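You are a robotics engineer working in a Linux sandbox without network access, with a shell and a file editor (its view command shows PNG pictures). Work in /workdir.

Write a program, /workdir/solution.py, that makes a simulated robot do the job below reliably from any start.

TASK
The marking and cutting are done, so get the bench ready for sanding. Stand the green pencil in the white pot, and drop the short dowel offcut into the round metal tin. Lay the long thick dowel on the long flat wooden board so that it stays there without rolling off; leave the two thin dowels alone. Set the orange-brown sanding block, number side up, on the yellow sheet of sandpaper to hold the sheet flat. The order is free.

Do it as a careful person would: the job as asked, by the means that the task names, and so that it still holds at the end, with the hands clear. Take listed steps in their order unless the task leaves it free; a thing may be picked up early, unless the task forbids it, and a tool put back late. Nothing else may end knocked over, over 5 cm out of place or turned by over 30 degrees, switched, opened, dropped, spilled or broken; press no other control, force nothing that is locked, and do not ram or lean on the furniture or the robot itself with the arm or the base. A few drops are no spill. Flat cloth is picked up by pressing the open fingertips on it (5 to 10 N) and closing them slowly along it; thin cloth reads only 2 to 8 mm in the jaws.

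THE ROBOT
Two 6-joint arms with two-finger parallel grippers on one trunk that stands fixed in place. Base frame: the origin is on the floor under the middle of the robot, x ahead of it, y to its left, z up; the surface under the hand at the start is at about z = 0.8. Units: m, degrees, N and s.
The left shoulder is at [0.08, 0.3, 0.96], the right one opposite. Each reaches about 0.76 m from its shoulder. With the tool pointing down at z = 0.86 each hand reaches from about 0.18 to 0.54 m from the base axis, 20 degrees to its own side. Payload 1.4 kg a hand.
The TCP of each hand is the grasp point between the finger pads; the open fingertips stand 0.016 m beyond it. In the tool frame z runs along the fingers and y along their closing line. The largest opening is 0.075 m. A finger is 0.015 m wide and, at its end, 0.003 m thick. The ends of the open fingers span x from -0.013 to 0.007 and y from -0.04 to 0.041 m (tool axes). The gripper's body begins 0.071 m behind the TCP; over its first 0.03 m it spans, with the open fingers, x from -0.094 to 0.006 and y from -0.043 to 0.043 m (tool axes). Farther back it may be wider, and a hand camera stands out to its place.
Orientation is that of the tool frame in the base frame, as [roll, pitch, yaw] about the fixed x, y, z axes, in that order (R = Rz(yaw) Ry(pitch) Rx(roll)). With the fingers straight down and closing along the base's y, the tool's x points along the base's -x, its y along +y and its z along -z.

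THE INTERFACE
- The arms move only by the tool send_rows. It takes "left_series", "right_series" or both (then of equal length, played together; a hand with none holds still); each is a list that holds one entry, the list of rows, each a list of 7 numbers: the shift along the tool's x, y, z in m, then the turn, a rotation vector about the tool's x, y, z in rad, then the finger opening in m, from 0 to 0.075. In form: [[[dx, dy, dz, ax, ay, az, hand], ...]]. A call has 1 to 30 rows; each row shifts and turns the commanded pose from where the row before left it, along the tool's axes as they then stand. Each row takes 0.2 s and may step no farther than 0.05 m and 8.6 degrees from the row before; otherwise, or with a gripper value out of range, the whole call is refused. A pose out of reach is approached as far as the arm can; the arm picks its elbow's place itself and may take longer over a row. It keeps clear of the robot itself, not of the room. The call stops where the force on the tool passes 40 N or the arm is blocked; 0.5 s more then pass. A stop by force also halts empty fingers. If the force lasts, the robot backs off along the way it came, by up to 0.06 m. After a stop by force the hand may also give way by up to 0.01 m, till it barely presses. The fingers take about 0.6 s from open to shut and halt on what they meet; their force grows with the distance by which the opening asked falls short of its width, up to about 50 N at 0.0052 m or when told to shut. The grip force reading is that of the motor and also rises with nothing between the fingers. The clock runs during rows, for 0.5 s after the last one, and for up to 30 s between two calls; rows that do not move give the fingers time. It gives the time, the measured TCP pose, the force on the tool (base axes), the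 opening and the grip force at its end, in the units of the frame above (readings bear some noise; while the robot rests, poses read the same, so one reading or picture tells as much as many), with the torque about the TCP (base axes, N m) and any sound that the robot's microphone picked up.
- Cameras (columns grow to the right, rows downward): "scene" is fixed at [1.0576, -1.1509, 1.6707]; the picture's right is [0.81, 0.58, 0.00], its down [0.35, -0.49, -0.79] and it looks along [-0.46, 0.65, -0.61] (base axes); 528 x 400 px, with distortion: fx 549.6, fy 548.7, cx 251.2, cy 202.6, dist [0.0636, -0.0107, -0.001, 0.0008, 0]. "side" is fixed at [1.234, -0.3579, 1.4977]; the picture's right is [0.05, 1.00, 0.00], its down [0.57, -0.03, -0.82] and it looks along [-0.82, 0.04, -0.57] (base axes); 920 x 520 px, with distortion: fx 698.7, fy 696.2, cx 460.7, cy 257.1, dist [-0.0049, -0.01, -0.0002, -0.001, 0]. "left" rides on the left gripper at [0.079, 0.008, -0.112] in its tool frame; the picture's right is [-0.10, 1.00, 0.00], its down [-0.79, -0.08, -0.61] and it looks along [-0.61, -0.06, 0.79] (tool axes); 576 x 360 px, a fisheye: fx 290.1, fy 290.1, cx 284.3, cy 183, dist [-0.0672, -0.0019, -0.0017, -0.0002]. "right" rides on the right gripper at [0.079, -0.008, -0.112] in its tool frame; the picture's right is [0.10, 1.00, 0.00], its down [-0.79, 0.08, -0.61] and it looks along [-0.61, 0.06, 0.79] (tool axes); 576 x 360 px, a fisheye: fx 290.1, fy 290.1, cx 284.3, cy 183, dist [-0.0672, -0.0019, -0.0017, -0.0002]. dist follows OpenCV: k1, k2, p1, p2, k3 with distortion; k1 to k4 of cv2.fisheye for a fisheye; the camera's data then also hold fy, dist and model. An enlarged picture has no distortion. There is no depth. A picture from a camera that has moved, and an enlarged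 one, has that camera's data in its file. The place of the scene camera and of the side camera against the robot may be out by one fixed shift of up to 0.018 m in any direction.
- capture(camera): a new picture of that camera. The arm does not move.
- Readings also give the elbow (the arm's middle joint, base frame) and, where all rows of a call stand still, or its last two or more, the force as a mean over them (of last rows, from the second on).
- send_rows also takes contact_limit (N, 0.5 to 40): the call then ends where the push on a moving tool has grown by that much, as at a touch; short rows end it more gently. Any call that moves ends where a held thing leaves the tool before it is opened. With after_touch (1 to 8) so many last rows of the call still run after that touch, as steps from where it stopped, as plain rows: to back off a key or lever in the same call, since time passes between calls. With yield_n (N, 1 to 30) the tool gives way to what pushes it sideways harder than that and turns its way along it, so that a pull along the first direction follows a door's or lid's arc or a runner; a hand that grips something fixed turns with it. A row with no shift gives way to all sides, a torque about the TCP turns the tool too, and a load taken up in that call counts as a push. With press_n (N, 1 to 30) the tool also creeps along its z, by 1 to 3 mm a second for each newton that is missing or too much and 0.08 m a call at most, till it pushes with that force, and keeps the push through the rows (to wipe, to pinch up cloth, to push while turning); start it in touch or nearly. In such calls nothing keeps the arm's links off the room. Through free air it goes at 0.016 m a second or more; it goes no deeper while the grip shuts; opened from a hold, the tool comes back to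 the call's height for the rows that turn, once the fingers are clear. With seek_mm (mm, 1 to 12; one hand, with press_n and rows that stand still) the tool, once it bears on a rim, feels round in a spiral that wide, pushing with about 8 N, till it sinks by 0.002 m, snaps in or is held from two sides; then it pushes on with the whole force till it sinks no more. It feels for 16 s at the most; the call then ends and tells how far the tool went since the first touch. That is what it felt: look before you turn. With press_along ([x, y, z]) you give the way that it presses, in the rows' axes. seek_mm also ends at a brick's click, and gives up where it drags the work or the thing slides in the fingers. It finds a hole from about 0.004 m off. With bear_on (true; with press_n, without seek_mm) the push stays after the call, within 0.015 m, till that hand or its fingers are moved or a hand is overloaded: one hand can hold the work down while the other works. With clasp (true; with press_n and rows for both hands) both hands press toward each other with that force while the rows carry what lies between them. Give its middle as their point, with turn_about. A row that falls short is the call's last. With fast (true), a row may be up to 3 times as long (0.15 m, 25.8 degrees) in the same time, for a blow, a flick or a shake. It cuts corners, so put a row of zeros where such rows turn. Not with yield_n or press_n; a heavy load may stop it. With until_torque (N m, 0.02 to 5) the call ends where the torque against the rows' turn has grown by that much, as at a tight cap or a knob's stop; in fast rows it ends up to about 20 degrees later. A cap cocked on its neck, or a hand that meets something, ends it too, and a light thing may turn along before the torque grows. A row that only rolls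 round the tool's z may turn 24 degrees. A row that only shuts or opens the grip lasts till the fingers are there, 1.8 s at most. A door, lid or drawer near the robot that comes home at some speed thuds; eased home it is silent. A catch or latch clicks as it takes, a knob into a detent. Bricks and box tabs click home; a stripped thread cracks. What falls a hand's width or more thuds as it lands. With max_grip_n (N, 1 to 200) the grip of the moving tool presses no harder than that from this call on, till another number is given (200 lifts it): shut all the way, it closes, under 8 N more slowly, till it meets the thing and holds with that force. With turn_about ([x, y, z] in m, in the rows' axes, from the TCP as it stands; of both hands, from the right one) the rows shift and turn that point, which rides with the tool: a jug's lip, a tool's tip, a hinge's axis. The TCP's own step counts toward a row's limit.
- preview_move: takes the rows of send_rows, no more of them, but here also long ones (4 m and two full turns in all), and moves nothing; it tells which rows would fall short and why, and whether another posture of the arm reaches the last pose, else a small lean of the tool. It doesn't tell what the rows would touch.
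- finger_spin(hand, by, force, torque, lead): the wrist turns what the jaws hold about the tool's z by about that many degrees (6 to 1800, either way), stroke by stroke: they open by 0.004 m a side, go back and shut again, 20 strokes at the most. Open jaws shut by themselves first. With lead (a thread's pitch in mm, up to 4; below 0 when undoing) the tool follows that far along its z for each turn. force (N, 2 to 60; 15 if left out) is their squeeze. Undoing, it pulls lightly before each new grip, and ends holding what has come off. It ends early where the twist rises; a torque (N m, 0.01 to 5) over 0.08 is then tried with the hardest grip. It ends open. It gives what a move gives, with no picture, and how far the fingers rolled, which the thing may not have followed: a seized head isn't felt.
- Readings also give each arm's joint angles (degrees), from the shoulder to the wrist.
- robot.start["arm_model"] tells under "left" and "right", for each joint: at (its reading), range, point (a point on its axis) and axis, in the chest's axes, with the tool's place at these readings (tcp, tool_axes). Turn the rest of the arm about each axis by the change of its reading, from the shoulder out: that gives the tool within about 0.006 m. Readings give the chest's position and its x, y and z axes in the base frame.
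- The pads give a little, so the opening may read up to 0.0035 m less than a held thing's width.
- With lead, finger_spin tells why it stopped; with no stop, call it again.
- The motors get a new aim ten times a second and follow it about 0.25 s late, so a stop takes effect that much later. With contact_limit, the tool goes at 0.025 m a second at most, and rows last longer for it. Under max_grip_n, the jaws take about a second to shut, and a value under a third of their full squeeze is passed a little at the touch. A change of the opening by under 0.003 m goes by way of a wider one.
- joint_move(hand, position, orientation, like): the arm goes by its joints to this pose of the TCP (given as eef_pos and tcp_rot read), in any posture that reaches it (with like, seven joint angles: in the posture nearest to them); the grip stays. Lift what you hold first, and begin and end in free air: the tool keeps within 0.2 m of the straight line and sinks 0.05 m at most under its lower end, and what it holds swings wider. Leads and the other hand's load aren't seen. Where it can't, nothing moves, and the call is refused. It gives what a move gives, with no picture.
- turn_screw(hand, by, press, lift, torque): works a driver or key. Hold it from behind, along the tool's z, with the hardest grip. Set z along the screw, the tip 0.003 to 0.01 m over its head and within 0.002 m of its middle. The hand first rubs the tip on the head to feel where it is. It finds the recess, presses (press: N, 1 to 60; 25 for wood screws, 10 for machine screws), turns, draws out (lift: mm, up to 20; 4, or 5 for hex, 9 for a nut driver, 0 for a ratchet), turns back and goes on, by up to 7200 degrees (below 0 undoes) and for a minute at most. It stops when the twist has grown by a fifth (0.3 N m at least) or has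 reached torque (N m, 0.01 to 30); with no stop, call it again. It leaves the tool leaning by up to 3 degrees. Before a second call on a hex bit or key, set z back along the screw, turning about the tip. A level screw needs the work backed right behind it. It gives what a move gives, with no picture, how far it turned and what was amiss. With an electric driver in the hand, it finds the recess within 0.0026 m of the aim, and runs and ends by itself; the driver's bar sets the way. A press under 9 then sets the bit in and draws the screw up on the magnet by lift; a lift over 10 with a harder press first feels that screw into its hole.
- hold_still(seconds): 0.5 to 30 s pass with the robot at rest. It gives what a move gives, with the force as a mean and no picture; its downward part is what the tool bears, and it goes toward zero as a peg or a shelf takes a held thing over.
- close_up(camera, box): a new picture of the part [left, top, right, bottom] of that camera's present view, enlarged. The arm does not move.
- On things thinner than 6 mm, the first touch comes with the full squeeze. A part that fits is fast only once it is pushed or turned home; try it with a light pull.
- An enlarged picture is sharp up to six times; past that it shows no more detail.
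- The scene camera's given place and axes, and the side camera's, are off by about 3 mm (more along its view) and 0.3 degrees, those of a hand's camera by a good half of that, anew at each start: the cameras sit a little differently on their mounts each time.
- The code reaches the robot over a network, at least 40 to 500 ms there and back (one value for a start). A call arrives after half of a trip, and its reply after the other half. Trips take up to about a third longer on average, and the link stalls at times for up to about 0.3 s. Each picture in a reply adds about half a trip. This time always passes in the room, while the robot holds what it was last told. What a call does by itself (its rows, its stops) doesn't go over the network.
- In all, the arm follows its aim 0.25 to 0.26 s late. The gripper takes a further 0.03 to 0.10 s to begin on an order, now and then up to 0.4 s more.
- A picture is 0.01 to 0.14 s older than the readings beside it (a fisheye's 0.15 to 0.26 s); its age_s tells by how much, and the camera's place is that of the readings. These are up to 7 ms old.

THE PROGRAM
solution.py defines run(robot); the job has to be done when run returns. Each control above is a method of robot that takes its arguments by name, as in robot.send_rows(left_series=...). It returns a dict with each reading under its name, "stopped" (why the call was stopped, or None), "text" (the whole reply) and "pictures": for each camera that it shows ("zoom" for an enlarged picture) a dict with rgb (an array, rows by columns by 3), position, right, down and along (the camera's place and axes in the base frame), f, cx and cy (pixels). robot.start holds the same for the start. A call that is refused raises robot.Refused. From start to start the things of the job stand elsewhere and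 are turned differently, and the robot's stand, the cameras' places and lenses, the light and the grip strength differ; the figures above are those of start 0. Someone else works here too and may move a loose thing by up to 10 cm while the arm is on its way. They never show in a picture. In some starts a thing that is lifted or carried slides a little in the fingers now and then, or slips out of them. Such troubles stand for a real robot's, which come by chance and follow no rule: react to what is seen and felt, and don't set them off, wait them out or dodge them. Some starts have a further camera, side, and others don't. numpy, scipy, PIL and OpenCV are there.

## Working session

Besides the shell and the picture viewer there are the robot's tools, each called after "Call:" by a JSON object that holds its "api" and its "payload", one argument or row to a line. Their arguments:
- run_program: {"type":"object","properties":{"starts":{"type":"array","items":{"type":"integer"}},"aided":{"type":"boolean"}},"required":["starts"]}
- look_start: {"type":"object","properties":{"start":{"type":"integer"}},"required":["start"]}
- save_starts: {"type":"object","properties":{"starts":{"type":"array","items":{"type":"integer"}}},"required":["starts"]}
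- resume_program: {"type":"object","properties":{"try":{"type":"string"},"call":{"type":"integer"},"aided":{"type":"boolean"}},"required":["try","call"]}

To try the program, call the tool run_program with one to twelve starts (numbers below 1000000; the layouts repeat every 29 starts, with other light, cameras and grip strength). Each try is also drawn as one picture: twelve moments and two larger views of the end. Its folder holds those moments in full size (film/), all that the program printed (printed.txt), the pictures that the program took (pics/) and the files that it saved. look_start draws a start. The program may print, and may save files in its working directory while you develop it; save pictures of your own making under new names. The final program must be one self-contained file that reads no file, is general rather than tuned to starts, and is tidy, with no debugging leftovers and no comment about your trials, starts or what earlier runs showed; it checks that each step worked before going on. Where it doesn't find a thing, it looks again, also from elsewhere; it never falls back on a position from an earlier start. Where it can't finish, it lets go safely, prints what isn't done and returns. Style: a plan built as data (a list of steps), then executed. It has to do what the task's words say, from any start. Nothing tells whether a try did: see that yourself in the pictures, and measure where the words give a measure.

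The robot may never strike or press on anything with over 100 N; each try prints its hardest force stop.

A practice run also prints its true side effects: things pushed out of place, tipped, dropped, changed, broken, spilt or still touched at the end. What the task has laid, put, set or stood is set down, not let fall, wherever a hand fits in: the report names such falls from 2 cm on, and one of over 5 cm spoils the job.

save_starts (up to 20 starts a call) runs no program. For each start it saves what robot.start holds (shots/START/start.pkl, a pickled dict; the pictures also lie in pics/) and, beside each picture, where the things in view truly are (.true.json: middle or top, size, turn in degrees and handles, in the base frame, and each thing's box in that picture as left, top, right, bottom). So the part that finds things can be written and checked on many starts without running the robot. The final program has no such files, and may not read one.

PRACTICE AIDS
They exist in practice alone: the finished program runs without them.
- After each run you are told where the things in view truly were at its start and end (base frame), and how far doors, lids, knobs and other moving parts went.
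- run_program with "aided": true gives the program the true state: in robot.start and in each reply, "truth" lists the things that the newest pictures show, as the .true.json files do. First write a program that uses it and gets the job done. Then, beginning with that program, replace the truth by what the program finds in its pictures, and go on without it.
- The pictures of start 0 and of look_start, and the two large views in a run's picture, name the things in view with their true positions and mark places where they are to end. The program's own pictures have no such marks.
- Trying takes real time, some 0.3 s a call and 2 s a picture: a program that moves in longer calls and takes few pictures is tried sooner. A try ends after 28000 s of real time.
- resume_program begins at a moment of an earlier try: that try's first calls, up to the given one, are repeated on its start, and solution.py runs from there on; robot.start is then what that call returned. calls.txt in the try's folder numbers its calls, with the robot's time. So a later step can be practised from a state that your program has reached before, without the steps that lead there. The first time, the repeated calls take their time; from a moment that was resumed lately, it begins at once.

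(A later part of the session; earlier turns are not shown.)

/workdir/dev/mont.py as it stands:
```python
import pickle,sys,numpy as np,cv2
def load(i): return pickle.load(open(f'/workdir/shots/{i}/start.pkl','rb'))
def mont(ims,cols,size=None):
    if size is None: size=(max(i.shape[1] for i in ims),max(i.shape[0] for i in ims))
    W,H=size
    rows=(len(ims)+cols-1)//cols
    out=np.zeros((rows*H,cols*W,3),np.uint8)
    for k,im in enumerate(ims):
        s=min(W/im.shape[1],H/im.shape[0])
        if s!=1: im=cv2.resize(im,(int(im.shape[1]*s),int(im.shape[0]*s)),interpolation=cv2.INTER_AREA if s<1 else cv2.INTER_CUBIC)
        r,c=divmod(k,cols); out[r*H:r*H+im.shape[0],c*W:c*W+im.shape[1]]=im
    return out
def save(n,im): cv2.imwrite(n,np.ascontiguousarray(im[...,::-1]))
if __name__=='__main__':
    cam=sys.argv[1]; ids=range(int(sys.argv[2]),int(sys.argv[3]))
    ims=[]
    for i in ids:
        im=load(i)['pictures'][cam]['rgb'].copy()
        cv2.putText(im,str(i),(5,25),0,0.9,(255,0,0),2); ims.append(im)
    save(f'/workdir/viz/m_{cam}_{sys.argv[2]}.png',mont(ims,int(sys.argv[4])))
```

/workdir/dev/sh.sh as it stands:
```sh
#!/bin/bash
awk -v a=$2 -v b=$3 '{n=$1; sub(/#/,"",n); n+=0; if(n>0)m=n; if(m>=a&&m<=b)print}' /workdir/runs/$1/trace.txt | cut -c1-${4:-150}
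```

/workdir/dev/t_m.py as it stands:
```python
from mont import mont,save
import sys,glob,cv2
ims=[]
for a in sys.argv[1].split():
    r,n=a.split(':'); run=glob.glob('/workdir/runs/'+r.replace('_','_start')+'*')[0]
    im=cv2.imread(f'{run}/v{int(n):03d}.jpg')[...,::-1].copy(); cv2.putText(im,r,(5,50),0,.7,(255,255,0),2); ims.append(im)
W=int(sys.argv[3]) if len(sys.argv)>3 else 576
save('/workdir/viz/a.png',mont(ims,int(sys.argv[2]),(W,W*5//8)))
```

```bash
cd /workdir; cat parts/40_world.py
```

```text
# ---------------------------------------------------------------- what is believed about the bench and the robot

WORK_AREA = (np.array([0.2, -0.85]), np.array([0.92, 0.5]))
SHOVE = 0.125  # how far from its place a thing is sought that someone may have moved
FRESH = np.array([0.02, 0.02, 1e-4, 1e-4, 1e-4, 0.1])
SLIDING = np.array([0.006, 0.001, 0.004, 0.01, 0.1, 0.01])
HELD = np.array([0.001, 0.0005, 0.0005, 0.005, 0.008, 0.005])
JOINT_ERRORS = np.radians([0.8, 0.8, 0.8, 4, 3, 4])
BASE_ERRORS = np.array([0.014, 0.014, 0.014, 0.004, 0.008, 0.002])


class World:
    """One Gaussian estimate of the cameras' errors, the arms' calibration and the things' places."""

    def __init__(self):
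        self.mean, self.cov, self.slots = np.zeros(0), np.zeros((0, 0)), {}
        self.anchors, self.bench_shades, self.joints, self.widths = {}, {}, {}, {}
        self.loads = dict.fromkeys(HANDS)  # (name, tool pose in the thing's frame)
        self.origins = {}  # where things were taken from
        self.astray = set(KINDS)  # things that may be far from where they are believed
        self.vouched = set()  # things that seemed amiss from close by, but proved to be in place
        self.sightings = {name: [] for name in KINDS}  # for each picture, (pose, merit) of what looked like it
        for key in ("picture", *KINDS):
            self.define(key, FRESH)
        self.define("shift", [0.01] * 3)
        for camera in ("scene", "side"):
            self.define(camera, [0.003] * 3 + [0.004] * 3)
        for hand in HANDS:
            self.define((hand, "joints"), JOINT_ERRORS)
            self.define((hand, "base"), BASE_ERRORS)
            self.define((hand, "mount"), [0.001] * 3 + [0.002] * 3)

    def define(self, key, sigma, axes=None):
        """Start a group of unknowns anew, with these standard deviations (along axes, for a nudge)."""
        if key not in self.slots:
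            self.slots[key] = slice(len(self.mean), len(self.mean) + len(sigma))
            self.mean, self.cov = np.pad(self.mean, (0, len(sigma))), np.pad(self.cov, (0, len(sigma)))
        slot = self.slots[key]
        spread = np.diag(sigma) if axes is None else np.kron(np.eye(2), axes) * sigma
        self.mean[slot], self.cov[slot], self.cov[:, slot] = 0, 0, 0
        self.cov[slot, slot] = spread @ spread.T

    def loosen(self, key, sigma):
        self.cov[self.slots[key], self.slots[key]] += np.diag(np.square(sigma))

    def value(self, key):
        return self.mean[self.slots[key]]

    # things

    def put(self, name, pose, sigma=FRESH, axes=None):
        self.anchors[name] = pose
        self.define(name, sigma, axes)

    def release(self, name, pose):
        """Believe a pose only vaguely, in the ways that the thing can move: on its support, or between the pads."""
        holder = self.holder(name)
        self.put(name, pose, *((SLIDING, self.tool(holder).R) if holder else (FRESH,)))

    def holder(self, name):
        return next((hand for hand, load in self.loads.items() if load and load[0] == name), None)

    def take_hold(self, hand, name):
        self.loads[hand] = name, self.pose(name).inverse() @ self.tool(hand)

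    def lose_hold(self, hand):
        """The load has left the fingers and lies on what is below it. Returns its name."""
        name, self.loads[hand] = self.loads[hand][0], None
        pose = self.pose(name)
        height = KINDS[name].rest + KINDS["board"].size[2] * self.over_board(pose, 0.0)
        self.put(name, flat_pose(*pose.p[:2], height, heading(pose.R[:, 0])))
        return name

    def forget(self, name):
        self.anchors.pop(name, None)
        self.lose_track(name)

    def lose_track(self, name):
        self.astray.add(name)
        self.sightings[name] = []

    def knows(self, name):
        return name in self.anchors

    def pose(self, name):
        return self.anchors[name].nudged(self.value(name))

    def bodies(self, without=()):
        return [(KINDS[name].body, self.pose(name)) for name in self.anchors if name not in (*without, "sheet")]

    # arms

    def move_arm(self, hand, joints, width):
        self.joints[hand], self.widths[hand] = joints, width
        if self.loads[hand]:
            name, grip = self.loads[hand]
            self.put(name, self.tool(hand) @ grip.inverse(), HELD, self.tool(hand).R)

    def base(self, hand):
        return Pose(SHOULDER[hand]).nudged(self.value((hand, "base")))

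    def links(self, hand, joints):
        return [self.base(hand) @ link for link in link_poses(joints + self.value((hand, "joints")))]

    def tool(self, hand, joints=None):
        """Where the tool truly is at these joint readings (by default the latest)."""
        return self.links(hand, self.joints[hand] if joints is None else joints)[5] @ TOOL_AT_ZERO

    def reach(self, hand, tool):
        """The joint readings at which the tool truly is at this pose."""
        return joints_for(self.base(hand).inverse() @ tool) - self.value((hand, "joints"))

    def arm_parts(self, hand, joints=None, width=None):
        """The arm as placed solids: fingers, palm, camera, links."""
        links = self.links(hand, self.joints[hand] if joints is None else joints)
        tool, half = links[5] @ TOOL_AT_ZERO, (self.widths[hand] if width is None else width) / 2
        return ([(solid, tool @ Pose((0, side * half, 0))) for side, solid in FINGERS]
                + [(solid, tool) for solid in PALM + CAMERA_PARTS] + [(solid, links[k]) for k, solid in ARM_LINKS])

    # pictures

    def place_view(self, view):
        """Set the view's pose and what it sees of the robot; returns d pose / d unknowns."""
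        slopes, hand = np.zeros((6, len(self.mean))), view.camera
        slopes[:, self.slots["picture"]] = np.eye(6)
        if hand in HANDS:
            joints = self.joints[hand]
            mount = (Pose(SHOULDER[hand]) @ link_poses(joints)[5] @ TOOL_AT_ZERO).inverse() @ view.told
            tool = self.tool(hand)
            pose = tool @ mount.nudged(self.value((hand, "mount")))
            for k, link in enumerate(self.links(hand, joints)):
                axis = link.R @ JOINT_AXES[k]
                slopes[:, self.slots[hand, "joints"].start + k] = np.r_[
                    np.cross(axis, pose.p - link.out(JOINT_POINTS[k])), axis]
            slopes[:, self.slots[hand, "base"]] = np.block([[np.eye(3), np.cross(pose.p - SHOULDER[hand], np.eye(3))],
                                                            [np.zeros((3, 3)), np.eye(3)]])
            slopes[:, self.slots[hand, "mount"]] = np.kron(np.eye(2), tool.R)
        else:
            pose = view.told.nudged(self.value(view.camera)).shifted(self.value("shift"))
            slopes[:, self.slots[view.camera]] = np.eye(6)
            slopes[:3, self.slots["shift"]] = np.eye(3)
        view.pose = pose.nudged(self.value("picture"))
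        view.robot_parts = [(solid, Pose()) for solid in TRUNK]
        for other in HANDS:
            view.robot_parts += self.arm_parts(other)[:len(FINGERS) + len(PALM) if other == hand else None]
        return slopes

    def outline(self, view, name):
        others = [n for n in self.anchors if n not in (name, "sheet")]
        alike = [n for n in others if KINDS[n].tone == KINDS[name].tone and {n, name} != {"dowel", "board"}]
        placed = {n: (KINDS[n].body, self.pose(n)) for n in others}
        return Outline(view, KINDS[name], self.pose(name), view.robot_parts + list(placed.values()),
                       [placed[n] for n in alike])

    def align(self, view, seed):
        """Coarse step for a view whose pose is still vague: try many poses against the things' colours."""
        random, start = np.random.default_rng(seed), self.mean.copy()
        for scale, tries in ((1.0, 3000), (0.4, 1000), (0.15, 1000)):
            slopes = self.place_view(view)
            outlines = [self.outline(view, name) for name in self.anchors]
            spread = slopes @ self.cov @ slopes.T
            nudges = random.multivariate_normal(np.zeros(6), spread * scale ** 2, tries)
            moves = [-np.einsum("pij,nj->npi", o.motion(view.pose.p)[::2], nudges) for o in outlines]
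            if not any(move.size for move in moves):
                return
            blur = np.clip(np.concatenate(moves, 1).std() / 3, 1.5, 6)
            total = nudges + slopes @ (self.mean - start)
            scores = -0.15 * (total @ np.linalg.inv(spread) * total).sum(1)
            for outline, move in zip(outlines, moves):
                tone_map = cv2.GaussianBlur(view.tones[outline.tone], (0, 0), blur)
                pixels, step = outline.pixels[::2] + move, blur * outline.normals[::2]
                weights = outline.weights[::2] / (0.5 + outline.weights.sum() / 40)
                scores += (sample(tone_map, pixels - step) - sample(tone_map, pixels + step)) @ weights
            gain = self.cov @ slopes.T @ np.linalg.inv(spread)
            for name in self.anchors:
                gain[self.slots[name]] = 0
            self.mean = self.mean + gain @ nudges[np.argsort(-scores)[:3]].mean(0)

    def fit(self, view, names, prior, reaches):
        """Move the estimate till the named things' outlines lie on the picture's edges; returns its covariance."""
        prior_weight = np.linalg.inv(self.cov)
        weight = prior_weight
        for reach in reaches:
            view_slopes, rows, offsets, weights = self.place_view(view), [], [], []
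            for name in names:
                outline = self.outline(view, name)
                across = (outline.normals / outline.grain)[:, None]
                row = -(across @ outline.motion(view.pose.p))[:, 0] @ view_slopes
                row[:, self.slots[name]] += (across @ outline.motion(self.pose(name).p))[:, 0]
                offset, clear = outline.edges(reach)
                rows.append(row)
                offsets.append(offset)
                weights.append(clear * outline.weights / (1 + outline.weights.sum() / 40))
            if not rows:
                break
            rows, offsets, weights = (np.concatenate(part) for part in (rows, offsets, weights))
            step = np.zeros(len(self.mean))
            for _ in range(4):
                trust = weights / (1 + ((offsets - rows @ step) / (reach / 2.5)) ** 2) ** 2
                weight = prior_weight + rows.T @ (rows * trust[:, None])
                step = np.linalg.solve(weight, rows.T @ (trust * offsets) + prior_weight @ (prior - self.mean))
            self.mean = self.mean + step
        self.place_view(view)
        return np.linalg.inv(weight)

    def agreement(self, view):
        """How well the outlines of the things on the bench lie on edges; a view with few of them scores less."""
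        outlines = [self.outline(view, name) for name in self.anchors if not self.holder(name)]
        weights = np.sqrt([outline.weights.sum() for outline in outlines])
        return weights @ [outline.support() for outline in outlines] / (weights.sum() + 2)

    def register(self, view, prior, tries):
        """Find the view's pose from that many coarse starts. Returns the agreement of the best, which is kept."""
        results = []
        for seed in range(tries):
            self.mean = prior.copy()
            self.align(view, seed)
            self.fit(view, list(self.anchors), prior, (8, 5, 3, 2))
            results.append((self.agreement(view), self.mean))
        agreement, self.mean = max(results, key=lambda result: result[0])
        self.place_view(view)
        return agreement

    def recalibrate(self, view, prior, agreement):
        """Register a hand's view as if its arm were little known; that is kept only if it fits far better."""
        saved = self.mean.copy(), self.cov.copy()
        self.loosen((view.camera, "joints"), JOINT_ERRORS / 2)
        self.loosen((view.camera, "base"), BASE_ERRORS)
        if self.register(view, prior, 3) < max(0.7, agreement + 0.15):
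            self.mean, self.cov = saved
            self.place_view(view)

    def tone_map(self, view, name):
        """The thing's colour class in a view, NaN where the robot or another thing is."""
        covered = view.covered("robot", view.robot_parts)
        for other in self.anchors.keys() - {name, "sheet"}:
            covered = covered | view.covered(other, [(KINDS[other].body, self.pose(other))])
        return np.where(covered, np.nan, view.tones[KINDS[name].tone]).astype(np.float32)

    def merit(self, view, name, tone_map):
        """How well the believed pose fits the picture: by its edges alone, and together with its colour."""
        outline = self.outline(view, name)
        support = outline.support() * (outline.share > 0.2)
        colour = match_scores(view, KINDS[name], tone_map, self.pose(name), np.zeros((1, 3)))[0]
        return support, support * (0.7 + 0.3 * ramp(outline.share, 0.2, 0.7)) + colour

    def over_board(self, pose, margin):
        """Whether the middle of a thing is over the board, that far inside its long edges."""
        reach = KINDS["board"].size[:2] / 2 - margin
        return self.knows("board") and (abs(self.pose("board").into(pose.p)[:2]) < reach).all()

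    def candidates(self, view, name, tone_map):
        """Poses in which a loose thing may be, going by its colour."""
        kind = KINDS[name]
        if name in self.astray:
            found = search(view, kind, tone_map, *WORK_AREA, kind.rest)
        else:
            middle = self.pose(name).p[:2]
            found = search(view, kind, tone_map, middle - SHOVE, middle + SHOVE, kind.rest)
            found = [(score, pose) for score, pose in found if np.linalg.norm(pose.p[:2] - middle) < SHOVE]
        if name != "board":
            found = [(score, pose) for score, pose in found if not self.over_board(pose, -0.3 * kind.width)]
        if name == "dowel" and self.knows("board") and name in self.astray:
            middle = self.pose("board").p[:2]
            on_top = search(view, kind, tone_map, middle - 0.1, middle + 0.1, kind.rest + KINDS["board"].size[2])
            found += [(score, pose) for score, pose in on_top if self.over_board(pose, 0.0)]
        return [pose for score, pose in found if score > 0.25]

    def backing(self, name, pose):
        """How much earlier pictures speak for a small stray thing being in this pose."""
        if name not in self.astray or KINDS[name].long:
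            return 0.0
        pose = pose.shifted(-self.value("shift"))
        return sum(max((merit for other, merit in sighted if apart(name, other, pose) < 0.018), default=0.0)
                   for sighted in self.sightings[name])

    def rival(self, view, name):
        """A pose that explains the pictures clearly better than the one believed, or None."""
        kind, tone_map, holder = KINDS[name], self.tone_map(view, name), self.holder(name)
        if holder == view.camera and kind.width < 0.05:  # from there, a slim thing's swivel does not show
            return None
        best, starts, to_beat, old, sighted = None, [], 0.0, None, []
        margin = 0.06 if kind.long else 0.2
        if self.knows(name):
            old = self.pose(name)
            starts = [old]
            to_beat = self.merit(view, name, tone_map)[1] + self.backing(name, old) + margin
        if holder:
            starts += slide_search(view, kind, tone_map, old, self.tool(holder))
        else:
            starts += self.candidates(view, name, tone_map)
            if kind.long and view.camera in HANDS and name not in self.astray:  # its ends are out of sight
                starts = [start.shifted(start.R[:, 0] * start.into(old.p)[0]) for start in starts]
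        saved = self.mean.copy(), self.cov.copy(), dict(self.anchors)
        for start in starts:
            self.release(name, start)
            self.fit(view, [name], self.mean.copy(), (5, 3, 2))
            pose, (support, merit) = self.pose(name), self.merit(view, name, tone_map)
            fits = support > 0.6 and merit > 0.85
            if fits and not (holder or name in self.astray or vacated(view, kind, tone_map, old, pose)):
                view.doubted.add(name)
            elif fits:
                sighted.append((pose.shifted(-self.value("shift")), merit))
                merit += self.backing(name, pose) - (8 * apart(name, old, pose) if holder else 0)
                if merit > to_beat:
                    best = pose
                to_beat = max(to_beat, merit + margin * (start is old and not (holder or name in self.astray)))
            self.mean, self.cov, self.anchors = (part.copy() for part in saved)
            self.place_view(view)
        self.sightings[name].append(sighted)
        return best

    def patch_area(self, view, name, hue):
        """The area in the middle of a thing's top, or of a vessel's mouth, that stands out in this hue."""
        kind, step = KINDS[name], 0.002
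        grid = np.stack(np.meshgrid(*[np.arange(-0.05, 0.05, step)] * 2, kind.size[2] / 2), -1).reshape(-1, 3)
        points = self.pose(name).out(grid[np.hypot(grid[:, 0], grid[:, 1]) < kind.width / 2 - 0.008])
        pixels, seen = view.project(points)
        seen &= ~view.hidden(points, view.robot_parts + self.bodies([name]), 0.006)
        if seen.mean() < 0.4:
            return 0.0
        values = sample(view.shade, pixels[seen]) @ hue
        return (values > np.median(values) + 0.11).sum() * step ** 2

    def let_drift(self, camera):
        """Allow for what may have changed a little since the last picture."""
        self.define("picture", [7e-4] * 3 + [2e-3] * 3 if camera in HANDS else [2e-4] * 6)
        for name in self.anchors:
            self.loosen(name, [4e-4, 4e-4, 0, 0, 0, 2e-4 / KINDS[name].size[0]])
        if camera in HANDS:
            self.loosen((camera, "base"), [5e-4] * 3 + [0] * 3)
            self.loosen((camera, "joints"), [7e-4] * 6)

    def relocate(self, view, wanted, prior):
        """Seek the wanted things, and those whose outlines the view plainly lacks, in other places."""
        from_above = view.pose.R[2, 2] < -0.35  # a level view has glare and little depth
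        outlines = {name: self.outline(view, name) for name in self.anchors
                    if from_above and name not in (*wanted, *BYSTANDERS) and not self.holder(name)}
        lacking = [name for name, outline in outlines.items() if outline.share > 0.4 and outline.support() < 0.35]
        moved = False
        for name in (*wanted, *lacking):
            pose = self.rival(view, name)
            if pose is not None:
                view.masks.pop(name, None)
                self.release(name, pose)
                prior[self.slots[name]], moved = 0, True
        if moved:
            self.fit(view, list(self.anchors), prior, (5, 3))

    def conclude(self, view, prior):
        """Note which things the view shows in their places, and make the last fit to those."""
        outlines = {name: self.outline(view, name) for name in self.anchors}
        support = {name: outline.support() for name, outline in outlines.items()}
        in_sight = {name for name, outline in outlines.items() if outline.share > 0.15}
        view.seen = {name for name in in_sight if support[name] > 0.5}
        view.doubted |= {name for name in in_sight if support[name] < 0.4}
        self.cov = self.fit(view, [name for name in outlines if support[name] > 0.4], prior, (3, 2))
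        self.astray -= {name for name in view.seen if KINDS[name].long or self.backing(name, self.pose(name)) > 2}
        for name in filter(self.holder, view.seen):
            self.take_hold(self.holder(name), name)

    def observe(self, camera, picture, wanted=()):
        """Take in a picture: register it, follow the known things and seek the wanted ones. Returns the view."""
        view, first = View(camera, picture), camera not in self.bench_shades
        self.let_drift(camera)
        self.place_view(view)
        if first:
            self.bench_shades[camera] = view.bench_shade()
        view.tones = tones_of(view.shade - self.bench_shades[camera])
        prior = self.mean.copy()
        if self.anchors:
            agreement = self.register(view, prior, 6 if first else 1)
            if camera in HANDS and agreement < 0.65:
                self.recalibrate(view, prior, agreement)
        self.relocate(view, wanted, prior)
        self.conclude(view, prior)
        return view
```

```bash
cd /workdir; cat parts/70_job.py
```

```text
# ---------------------------------------------------------------- finding things

LOOKOUTS = {"right": np.radians([(0, 13, -5, 74, 0, 0), (-22, 36, -34, 76, 0, 0), (21, 30, -23, 73, 0, -25)]),
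            "left": np.radians([(-24, 31, -28, 79, 0, 0), (-35, 35, -25, 68, 0, 25)])}


def survey(rig):
    """Look the bench over with every camera, which also tells how the arms truly stand."""
    world = rig.world
    for hand in HANDS:
        rig.shift(hand, UP * 0.1, 0.15)
        rig.follow(hand, between(world.joints[hand], PARKED), 0.17, keep_bias=False)
    for camera in itertools.chain(rig.fixed_cameras, tour(rig, reversed(HANDS))):
        sought = [name for name in KINDS if name in world.astray or KINDS[name].long]
        rig.look(camera, [name for name in sought if camera not in HANDS or name not in BYSTANDERS])


def tour(rig, hands):
    """Take the hands to their lookouts, yielding the camera at each."""
    for hand in hands:
        for lookout in LOOKOUTS[hand]:
            rig.travel(hand, lookout)
            yield hand
        rig.park(hand)


def viewpoints(rig, names):
    """Cameras to seek things with, one after the other; the hands move only as the need arises."""
    world = rig.world
    yield from rig.fixed_cameras
    rig.park(*HANDS)
    yield from rig.fixed_cameras
    for name in filter(world.knows, sorted(names)):
        top = world.pose(name).p + UP * KINDS[name].size[2] / 2
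        views = [Choice(cost, hand, tool, back) for hand in HANDS if not world.loads[hand]
                 for cost, tool, back in views_onto(top).ranked(world, hand, OPEN)[:1]]
        if views:
            _, hand, tool, _ = min(views, key=lambda view: view.cost)
            rig.travel(hand, world.reach(hand, tool))
            yield hand
            rig.park(hand)
    yield from tour(rig, HANDS)


def sight(rig, names, cameras):
    """Look till each of the things has been seen; returns those that no camera showed."""
    unseen = set(names)
    for camera in cameras if unseen else ():
        unseen -= rig.look(camera, [name for name in KINDS if name in unseen]).seen
        if not unseen:
            break
    return unseen


def find(rig, *names):
    """Make sure of where things are now: near their last places first, then anywhere on the bench."""
    for _ in range(2):
        names = sight(rig, names, viewpoints(rig, names))
        if not names:
            return
        for name in names:
            rig.world.lose_track(name)
    raise Trouble(f"the {' and the '.join(sorted(names))} cannot be found")


# ---------------------------------------------------------------- taking and placing

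AWKWARD = 7.0  # the cost of a grip from which a thing is better moved first
SQUEEZE = 0.03  # how far the soft arms are sent into a thing to clasp it with a few newtons
LIGHT_GRIP = 8


def glance(rig, hands, name):
    """Look at a thing and at all that a shove could have brought into the hands' way. Returns what is amiss."""
    world = rig.world
    unseen = {name} | {other for other in world.anchors.keys() - {*BYSTANDERS, "sheet"} for hand in hands
                       if not (KINDS[other].long or world.holder(other))
                       and np.linalg.norm((world.pose(other).p - world.tool(hand).p)[:2]) < 0.22}
    doubted = {name}
    for camera in (*hands, *rig.fixed_cameras):
        if unseen or camera in hands:
            view = rig.look(camera, [name] if camera in hands else [other for other in KINDS if other in unseen])
            unseen -= {other for other in view.seen if not (camera in hands and KINDS[other].long)}
            doubted |= view.doubted
    return (unseen & doubted) - world.vouched


def look_into(rig, amiss):
    """Find things that seemed amiss; those that have not moved are vouched for from then on."""
    world = rig.world
    believed = {name: world.pose(name) for name in amiss}
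    find(rig, *amiss)
    world.vouched |= {name for name in amiss if apart(name, believed[name], world.pose(name)) < 0.012}


def close_in(rig, name, choices, stages):
    """Bring hands toward the tool poses chosen at a thing, looking round before and after each stage.

    Returns how little the thing has moved since the choice; where too much has changed, backs off and returns None."""
    world, planned, hands = rig.world, rig.world.pose(name), [choice.hand for choice in choices]
    for _, hand, tool, back in choices:
        rig.travel(hand, overhead(world, hand, tool.shifted(back)))
    for part in (*stages, None):
        amiss = glance(rig, hands, name)
        moved = world.pose(name) @ planned.inverse()
        if amiss or apart(name, world.pose(name), planned) > 0.012 or not all(
                is_free(world, hand, moved @ tool, back, rig.openings[hand], (name, "bench"))
                for _, hand, tool, back in choices):
            break
        if part is None:
            return moved
        if any(rig.settle(hand, (moved @ tool).shifted(part * back), 0.004) > 0.009 for _, hand, tool, back in choices):
            break
    for hand in hands:
        rig.withdraw(hand)
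    rig.park(*hands)
    look_into(rig, amiss)
    find(rig, name)
    return None


def slide(rig, name, clasp):
    """Slide a thing over the bench between both hands' fingertips."""
    world, planned = rig.world, rig.world.pose(name)
    for hand in HANDS:
        rig.jaws(hand, 0.0)
    moved = close_in(rig, name, clasp.pokes.values(), (1.0, 0.5, 0.0))
    if moved:
        squeeze = np.r_[np.linspace(0, 1, 8), np.ones(len(clasp.motion.p)), np.linspace(1, 0, 8)] * SQUEEZE
        motion = moved @ clasp.motion[np.clip(np.arange(len(squeeze)) - 8, 0, len(clasp.motion.p) - 1)]
        rig.in_step({hand: motion @ poke.tool.shifted(np.outer(squeeze, clasp.faces[hand].R[:, 0]))
                     for hand, poke in clasp.pokes.items()})
        world.put(name, motion[-1] @ planned)
        for hand in HANDS:
            rig.shift(hand, 0.06 * unit(UP - world.tool(hand).R[:, 2]))
        rig.park(*HANDS)
        find(rig, name)


def hover(rig, step):
    """Bring an open hand close over the thing, wherever that is moved to meanwhile. Returns the grip to take."""
    world, name, slides = rig.world, step.thing, step.slides
    for _ in range(6 + slides):
        choice = choose_grip(world, step)
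        clasp = slides and (choice is None or choice.cost > AWKWARD) and choose_clasp(world, step, choice)
        if clasp:
            slide(rig, name, clasp)
            slides -= 1
        elif choice:
            rig.park(other_hand(choice.hand))
            rig.jaws(choice.hand, KINDS[name].opening)
            moved = close_in(rig, name, [choice], (1.0, 0.65))
            if moved:
                return choice._replace(tool=moved @ choice.tool)
        else:
            raise Trouble(f"the {name} cannot be gripped where it is")
    raise Trouble(f"the hand does not get over the {name}")


def pick(rig, step):
    """Take the step's thing and lift it a little. Returns the hand that holds it."""
    world, name = rig.world, step.thing
    world.vouched.clear()
    find(rig, name, step.target)
    _, hand, tool, back = hover(rig, step)
    for part, tolerance, sideways in ((0.45, 0.004, 0.0015), (0.2, 0.005, 0.002), (0.0, 0.003, 0.002)):
        if rig.settle(hand, tool.shifted(part * back), tolerance, sideways) > 0.009:
            raise Trouble(f"the fingers do not get down round the {name}")
    rig.jaws(hand, 0.0, 5)
    if not rig.holds(hand, name):
        raise Trouble(f"the fingers missed the {name}")
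    tool = world.tool(hand)
    world.put(name, world.pose(name).shifted(-tool.R[:, 1] * tool.into(world.pose(name).p)[1]))
    world.origins[name] = world.pose(name)
    world.take_hold(hand, name)
    rig.ease(hand)
    rig.shift(hand, 0.045 * unit(back))
    rig.look(hand, [name])
    if step.target in HOLLOW:
        rig.travel(hand, overhead(world, hand, world.tool(hand)))
    return hand


def place(rig, step, hand):
    """Bring the held thing to its target, wherever that is moved to meanwhile, and let go of it there."""
    world, name, target = rig.world, step.thing, step.target
    world.vouched.clear()
    for _ in range(8):
        choice = choose_spot(world, step, hand, world.loads[hand][1])
        if choice is None:
            raise Trouble(f"the {target} cannot be reached with the {name}")
        goal = world.pose(target).inverse() @ choice.tool @ world.loads[hand][1].inverse()
        rig.travel(hand, world.reach(hand, choice.tool.shifted(choice.back)))
        amiss = glance(rig, [hand], target)
        if amiss:
            look_into(rig, amiss)
            continue
        for camera in (hand, *rig.fixed_cameras) if step.watched else ():
            rig.look(camera, [name])
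        planned = world.pose(target)
        tool = planned @ goal @ world.loads[hand][1]
        if np.linalg.norm(tool.minus(choice.tool) * (1, 1, 1, 0.1, 0.1, 0.1)) > 0.008 or not is_free(
                world, hand, tool, choice.back, KINDS[name].width + 0.014, step.rests_on):
            continue
        bring_close(rig, hand, tool, choice.back)
        sight(rig, [target], (hand, *rig.fixed_cameras))
        if apart(target, world.pose(target), planned) < 0.015:
            lower(rig, hand, tool, choice.back)
            return let_go(rig, hand, choice.back, target in HOLLOW)
        rig.shift(hand, choice.back)
    raise Trouble(f"the {name} cannot be lined up with the {target}")


def short_of(rig, hand, tool, back):
    """How much of the way in to a tool pose is left."""
    return (rig.world.tool(hand).p - tool.p) @ unit(back)


def bring_close(rig, hand, tool, back):
    """Line the held thing up with its way in, and take it most of that way."""
    for left, tolerance in ((np.linalg.norm(back), 0.007), (0.014, 0.009)):
        rig.settle(hand, tool.shifted(unit(back) * min(left, short_of(rig, hand, tool, back))), tolerance)


def lower(rig, hand, tool, back):
    """Ease the held thing down to where it is let go, or till it bears on something just short of there."""
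    for near_enough in (0.001, 0.002, 0.004, 0.006, 0.008):
        left = short_of(rig, hand, tool, back)
        if left < near_enough or rig.lead(hand) @ unit(back) < -PRESSING:
            break
        rig.glide(hand, rig.world.tool(hand).shifted(-left * unit(back)), 0.02)
    if short_of(rig, hand, tool, back) > 0.03:
        raise Trouble(f"something is in the way of the {rig.world.loads[hand][0]}")
    rig.ease(hand)


def let_go(rig, hand, back, in_vessel=False):
    """Slacken the grip, open just enough to keep the thing from rolling, then wider, and draw the hand away."""
    world = rig.world
    rig.jaws(hand, 0.0, 4, LIGHT_GRIP)
    name = world.lose_hold(hand)
    if in_vessel:
        world.forget(name)
    rig.jaws(hand, KINDS[name].width + 0.006, 8, LIGHT_GRIP)
    rig.jaws(hand, KINDS[name].width + 0.016, 5)
    rig.shift(hand, 0.08 * unit(back if in_vessel else UP - 0.7 * world.tool(hand).R[:, 2]))
    rig.look(hand)


def put_back(rig, hand):
    """Set the held thing down on the bench again: where it came from, or else right below."""
    world = rig.world
    name, grip = world.loads[hand]
    spots = onto_bench(world.origins[name], grip).ranked(world, hand, KINDS[name].width + 0.014, (name, grip),
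                                                         ("bench",))
    try:
        for _, tool, back in spots[:1]:
            rig.travel(hand, world.reach(hand, tool.shifted(back)))
            bring_close(rig, hand, tool, back)
            lower(rig, hand, tool, back)
    except Trouble as trouble:
        print(f"While putting the {name} back: {trouble}")
    if world.loads[hand]:
        height = world.pose(name).out(KINDS[name].body.corners)[:, 2].min() - BENCH_Z
        for _ in range(int(height / 0.01)):
            if rig.settle(hand, world.tool(hand).shifted(-UP * 0.01), 0.004) > 0.004:
                break
        world.lose_track(name)
        let_go(rig, hand, UP)


def clear_hands(rig):
    """Put down what is held, draw the hands back from the work and park them."""
    world = rig.world
    for hand in HANDS * 2:
        try:
            if world.loads[hand]:
                put_back(rig, hand)
            elif world.widths[hand] > rig.openings[hand] + 0.002:
                rig.jaws(hand, world.widths[hand] + 0.012)
            rig.withdraw(hand)
            rig.park(hand)
        except SETBACKS as trouble:
            print(f"While clearing the {hand} hand: {trouble}")


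# ---------------------------------------------------------------- the job

WARM, GREEN, DARK = np.array([1, 0, -1]), np.array([-1, 1, 0]), np.array([-0.25, -0.25, 0])


def shows_patch(rig, name, hue, area):
    """Whether some camera shows such a patch on the thing's top or in its mouth."""
    for camera in viewpoints(rig, [name]):
        view = rig.look(camera, [name])
        if name in view.seen and rig.world.patch_area(view, name, hue) > area:
            return True
    return False


def resting_place(rig, name, support):
    """A thing's pose in its support's frame, or None while it is still moving."""
    world, poses = rig.world, []
    for _ in range(2):
        rig.note(rig.robot.hold_still(seconds=1.5))
        world.lose_track(name)
        find(rig, name, support)
        poses.append(world.pose(support).inverse() @ world.pose(name))
    return poses[1] if apart(name, *poses) < 0.012 else None


def dowel_lies_on_board(rig):
    place, half = resting_place(rig, "dowel", "board"), KINDS["board"].size / 2
    if place is None:
        return False
    ends = place.out(np.outer([-1, 1], (half[0], 0, 0)))
    return abs(place.p[0]) < 0.1 and (abs(ends[:, 1]) < half[1] - 0.012).all() and (ends[:, 2] > half[2]).all()


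def block_lies_on_sheet(rig):
    place = resting_place(rig, "block", "sheet")
    return place is not None and np.hypot(*place.p[:2]) < 0.03 and shows_patch(rig, "block", DARK, 4e-5)


def is_inside(rig, name, vessel, hue):
    """Whether a thing that has left the bench shows in the vessel's mouth."""
    inside = name in rig.world.astray and shows_patch(rig, vessel, hue, 6e-5)
    if inside:
        rig.world.forget(name)
    return inside


def offcut_is_in_tin(rig):
    return is_inside(rig, "offcut", "tin", WARM)


def pencil_is_in_pot(rig):
    return is_inside(rig, "pencil", "pot", GREEN)


# rests_on: what the thing may touch as it is put down; watched: it is looked at again in the fingers before that;
# slides: how often it may be slid over the bench to where it can be gripped.
Step = namedtuple("Step", "words thing target grips spots check rests_on watched slides", defaults=((), False, 0))
PLAN = [
    Step("lay the thick dowel on the board", "dowel", "board", dowel_grips, along_board, dowel_lies_on_board,
         rests_on=("board",)),
    Step("drop the offcut into the tin", "offcut", "tin", offcut_grips, into_tin, offcut_is_in_tin),
    Step("set the sanding block on the sandpaper", "block", "sheet", block_grips, onto_sheet, block_lies_on_sheet,
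         rests_on=("bench",), watched=True, slides=3),
    Step("stand the pencil in the pot", "pencil", "pot", pencil_grips, into_pot, pencil_is_in_pot, watched=True),
]
ATTEMPTS = 3
ROUNDS = 3


def succeeds(rig, words, action):
    """Run an action that tells whether it worked; after trouble, the hands are cleared."""
    try:
        return action(rig)
    except SETBACKS as trouble:
        print(f"While trying to {words}: {trouble}")
        clear_hands(rig)
        return False


def carry_out(rig, step):
    """Try a step till its check holds."""
    def attempt(rig):
        hand = pick(rig, step)
        place(rig, step, hand)
        rig.park(hand)

    for _ in range(ATTEMPTS):
        succeeds(rig, step.words, attempt)
        if succeeds(rig, step.words, step.check):
            break


def run(robot):
    rig, left = Rig(robot), PLAN
    succeeds(rig, "look the bench over", survey)
    for _ in range(ROUNDS):
        for step in left:
            carry_out(rig, step)
        left = [step for step in PLAN if not succeeds(rig, step.words, step.check)]
        if not left:
            break
    clear_hands(rig)
    print("Not done: " + "; ".join(step.words for step in left) if left else "The bench is ready for sanding.")
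```

```bash
cd /workdir/dev; ./sh.sh 023_start237 1 70 170
```

```text
#5 t10 scene 6.6s 989-9999998 moved ['board', 'dowel', 'thin dowel', 'pot', 'tin', 'block', 'sheet', 'pencil', 'grey block', 'offcut'] offcut[-225.8  513.4    0. ] dowel[
#6 t10 side 6.7s 989-99999-8 moved ['dowel', 'pot', 'offcut'] dowel[  -0.1 -110.3    0. ] 
#7 travel left to [419.6 139.9 989.3] err [ 0.6 -0.4 -0.6]
#8 t28 left 2.5s 999---99-9- moved [] dowel[  -0.1 -110.     0. ] 
#9 travel left to [429.8  78.6 943. ] err [-1.3  0.3 -0.3]
#10 t33 left 0.6s 9-8---99-7- moved [] dowel[   0. -110.    0.] 
#11 travel left to [ 315.1  303.3 1054.7] err [0.8 0.6 1.6]
#12 travel right to [ 380.2 -300.   998.5] err [-1.6  1.5 -2.2]
#13 t41 right 3.2s 999-96999-5 moved [] dowel[  -0.1 -108.     0. ] 
#14 travel right to [ 455.3 -458.4  981.3] err [-1.5  1.  -0.4]
#15 t47 right 0.9s 999-99-99-5 moved [] dowel[  -0.1 -107.2    0. ] 
#16 travel right to [ 442.4 -164.7  975.5] err [-0.2  0.3 -1.2]
#17 t53 right 0.5s 989--899--- moved [] dowel[  -0.1 -105.1    0. ] 
#18 travel right to [ 311.8 -297.1 1058.9] err [-0.3  1.   0.8]
#18 find ['dowel', 'board']
#19 t58 scene 1.5s 999-4999999 moved ['dowel'] 
#20 jaws 48 -> 48.1 grip 0.0 moved [-0.1  0.1 -0.1]
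#21 travel right to [ 448.1 -379.4  935. ] err [-1.6 -0.1 -1.5]
#22 t67 right 0.8s 999--9-99-- moved [] 
#23 t67 scene 1.1s 999-3999999 moved [] {'pot'}
#24 settle x1 to [ 448.5 -379.5  888. ] err [ 2.1 -0.4  0.9] first [ 2.1 -0.4  0.9] lead [-1.7 -0.1 -4.3] F [-0.3  0.1  1.9]
#25 t72 right 0.7s 999--7-89-- moved [] 
#26 t72 scene 1.0s 999-3999999 moved [] {'pot'}
#27 settle x1 to [ 448.6 -379.6  864.6] err [ 0.6 -0.3  0.9] first [ 0.6 -0.3  0.9] lead [-2.8  0.4 -5. ] F [0.5 0.7 1.1]
#28 t77 right 0.6s 999--8-99-- moved [] 
#29 t77 scene 1.0s 999-3999999 moved [] {'pot'}
#30 settle x1 to [ 448.6 -379.6  851.2] err [-0.3  0.7  0.9] first [-0.3  0.7  0.9] lead [-2.7 -0.1 -5.9] F [-0.1 -0.6 -0.2]
#31 settle x1 to [ 448.6 -379.6  834.4] err [ 0.   0.  -0.3] first [ 0.   0.  -0.3] lead [-3.  -0.6 -5.6] F [0.5 0.2 1.6]
#32 settle x1 to [ 448.6 -379.6  821. ] err [-1.7  0.8 -0.7] first [-1.7  0.8 -0.7] lead [-1.4 -1.3 -5. ] F [0.  0.6 0.9]
#33 jaws 0 -> 31.2 grip 58.5 moved [ 1.   0.1 -0.2]
#35 STOPPED stopped in row 6 (right hand): the held thing left the tool; the commanded pose is now the measured one
While trying to lay the thick dowel on the board: the dowel slipped out of the fingers
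#38 travel right to [ 446.6 -378.3  935. ] err [-0.2  0.8 -1.1]
#39 travel right to [ 311.7 -297.7 1059.3] err [-0.   0.1  1.4]
#40 find ['dowel', 'board']
#41 t102 scene 1.8s 999-3999999 moved [] {'pot'}
#42 find ['dowel', 'board']
#43 t107 scene 1.7s 999-3999999 moved [] {'pot'}
43 check dowel_lies_on_board False in 4 calls
#43 find ['dowel', 'board']
#44 t107 scene 1.8s 999-9999999 moved ['pot'] 
#45 jaws 48 -> 47.8 grip 0.1 moved [-0.2  0.1 -0.5]
#46 travel right to [ 458.2 -378.1  935. ] err [-1.7 -0.1 -0.8]
#47 t118 right 0.8s 999--9-99-- moved [] 
#48 t118 scene 1.0s 999-9999999 moved [] 
#49 settle x1 to [ 458.3 -378.2  888. ] err [1.3 0.4 0.7] first [1.3 0.4 0.7] lead [-0.9 -0.9 -4.9] F [1.2 0.6 1.8]
#50 t124 right 0.8s 999--7-89-- moved [] 
#51 t124 scene 1.0s 999-9998999 moved [] 
#52 settle x1 to [ 458.4 -378.2  864.6] err [ 0.1 -0.3  1.3] first [ 0.1 -0.3  1.3] lead [-1.4 -0.5 -6.2] F [0.  0.  1.2]
#53 t129 right 0.7s 999--7-79-- moved [] 
#54 t129 scene 1.0s 999-9999999 moved [] 
#55 settle x1 to [ 458.4 -378.3  851.2] err [ 0.4 -0.3 -0.5] first [ 0.4 -0.3 -0.5] lead [-2.  -0.2 -5.7] F [ 0.1 -0.2  1.5]
#56 settle x1 to [ 458.4 -378.3  834.4] err [0.8 0.1 0.5] first [0.8 0.1 0.5] lead [-3.1 -0.2 -6.2] F [ 0.1 -0.1  1.9]
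#57 settle x1 to [ 458.4 -378.3  821. ] err [ 0.4 -0.5  0.2] first [ 0.4 -0.5  0.2] lead [-3.8  0.2 -6.3] F [0.4 0.7 1.4]
#58 jaws 0 -> 31.2 grip 59.2 moved [-0.5 -0.1 -0.5]
#61 t142 right 0.5s 969--8-99-- moved [] dowel[0.6 0.  5.1] | dowel in hand [-0.7 -1.9  4.5] ax 0 w 31.2 
#62 STOPPED stopped in row 10 (right hand): the held thing left the tool; the commanded pose is now the measured one
While trying to lay the thick dowel on the board: the dowel slipped out of the fingers
#65 travel right to [ 327.  -377.6  935. ] err [-0.3  0.3  0.3]
#66 travel right to [ 309.1 -298.3 1058.9] err [-0.6  0.5  0.1]
#67 find ['dowel', 'board']
#68 JUMP scene dowel 98 
#68 t158 scene 1.8s 999-9999999 moved ['dowel'] 
#69 find ['dowel', 'board']
#70 t162 scene 1.6s 999-9999999 moved [] 
70 check dowel_lies_on_board False in 4 calls
#70 find ['dowel', 'board']
```

```bash
cd /workdir/dev; export OPENBLAS_NUM_THREADS=1; ./sh.sh 023_start241 1 35 170; python3 t_m.py "023_237:5 023_237:6 023_241:5 023_241:6" 2 800
```

```text
#5 t8 scene 5.4s 999-9999997 moved ['board', 'dowel', 'thin dowel', 'pot', 'tin', 'block', 'sheet', 'pencil', 'grey block', 'offcut'] pot[ 4.  -5.6 -0. ] offcut[ 5.1 -7.8
#6 t8 side 7.0s 999-9999906 moved ['dowel'] offcut[ 2.7 -5.1 -0. ] {'grey block'}
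#7 travel left to [419.6 139.9 989.3] err [ 0.3  1.1 -1.1]
#8 t24 left 2.6s 999---999-- moved [] offcut[ 2.7 -5.1 -0. ] 
#9 travel left to [433.3  62.7 950.8] err [-0.   0.1 -2.5]
#10 t29 left 0.9s 999---999-- moved [] offcut[ 2.7 -5.1 -0. ] 
#11 travel left to [ 322.1  297.2 1061.9] err [ 0.5  0.2 -0.2]
#12 travel right to [ 380.2 -300.   998.5] err [-2.  -0.9 -1.8]
#13 t37 right 3.1s 999-899994- moved [] offcut[ 2.5 -5.1 -0. ] 
#14 travel right to [ 466.  -457.5  978.1] err [-0.4 -2.  -0.5]
#15 t43 right 0.6s -99-99-9955 moved [] offcut[ 2.8 -4.8  0. ] 
#16 travel right to [ 446.5 -177.3  972. ] err [-0.9  0.2 -1.9]
#17 t48 right 0.6s 999--9999-- moved [] offcut[ 2.8 -4.4  0. ] 
#18 travel right to [ 319.5 -298.4 1057.5] err [ 0.2 -1.3  1.1]
#18 find ['dowel', 'board']
#19 t52 scene 1.3s 999-9999998 moved [] offcut[ 2.6 -4.3  0. ] 
#20 jaws 48 -> 47.9 grip 0.1 moved [-0.2  0.7 -0. ]
#21 travel right to [ 396.5 -330.9  935. ] err [ 0.3  0.3 -1. ]
#22 t61 right 0.6s 999--9-99-- moved [] offcut[ 2.7 -4.4  0. ] 
#23 t61 scene 0.9s 999-99999-8 moved [] offcut[ 2.6 -4.3  0. ] 
#24 settle x1 to [ 396.5 -330.9  890.8] err [0.  0.7 0.3] first [0.  0.7 0.3] lead [-1.4 -1.4 -3.2] F [-1.3 -0.3  1.3]
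#25 t65 right 0.6s 999--8-68-- moved [] 
#26 t65 scene 0.9s 999-99999-8 moved [] 
#27 settle x1 to [ 398.1 -330.8  867.4] err [ 0.6 -0.6  0.9] first [ 0.6 -0.6  0.9] lead [-2.3 -1.7 -4.1] F [0.1 1.1 1.8]
#28 t69 right 0.7s 999--7-67-- moved [] 
#29 t69 scene 0.9s 999-9999928 moved [] {'grey block'}
#30 settle x1 to [ 399.  -330.8  854. ] err [-0.3 -0.3 -0.1] first [-0.3 -0.3 -0.1] lead [-2.3 -1.2 -3.9] F [-0.1  0.9  1.5]
#31 settle x1 to [ 400.2 -330.8  837.3] err [-0.4 -0.8  0.2] first [-0.4 -0.8  0.2] lead [-2.1 -0.2 -4.1] F [1.2 0.6 2.2]
#32 settle x1 to [ 401.2 -330.8  823.9] err [ 0.2  0.1 -0.2] first [ 0.2  0.1 -0.2] lead [-2.4  0.2 -3.8] F [0.6 0.2 1.6]
#33 jaws 0 -> 31.1 grip 60.0 moved [-0.4 -0.3 -0.1]
```

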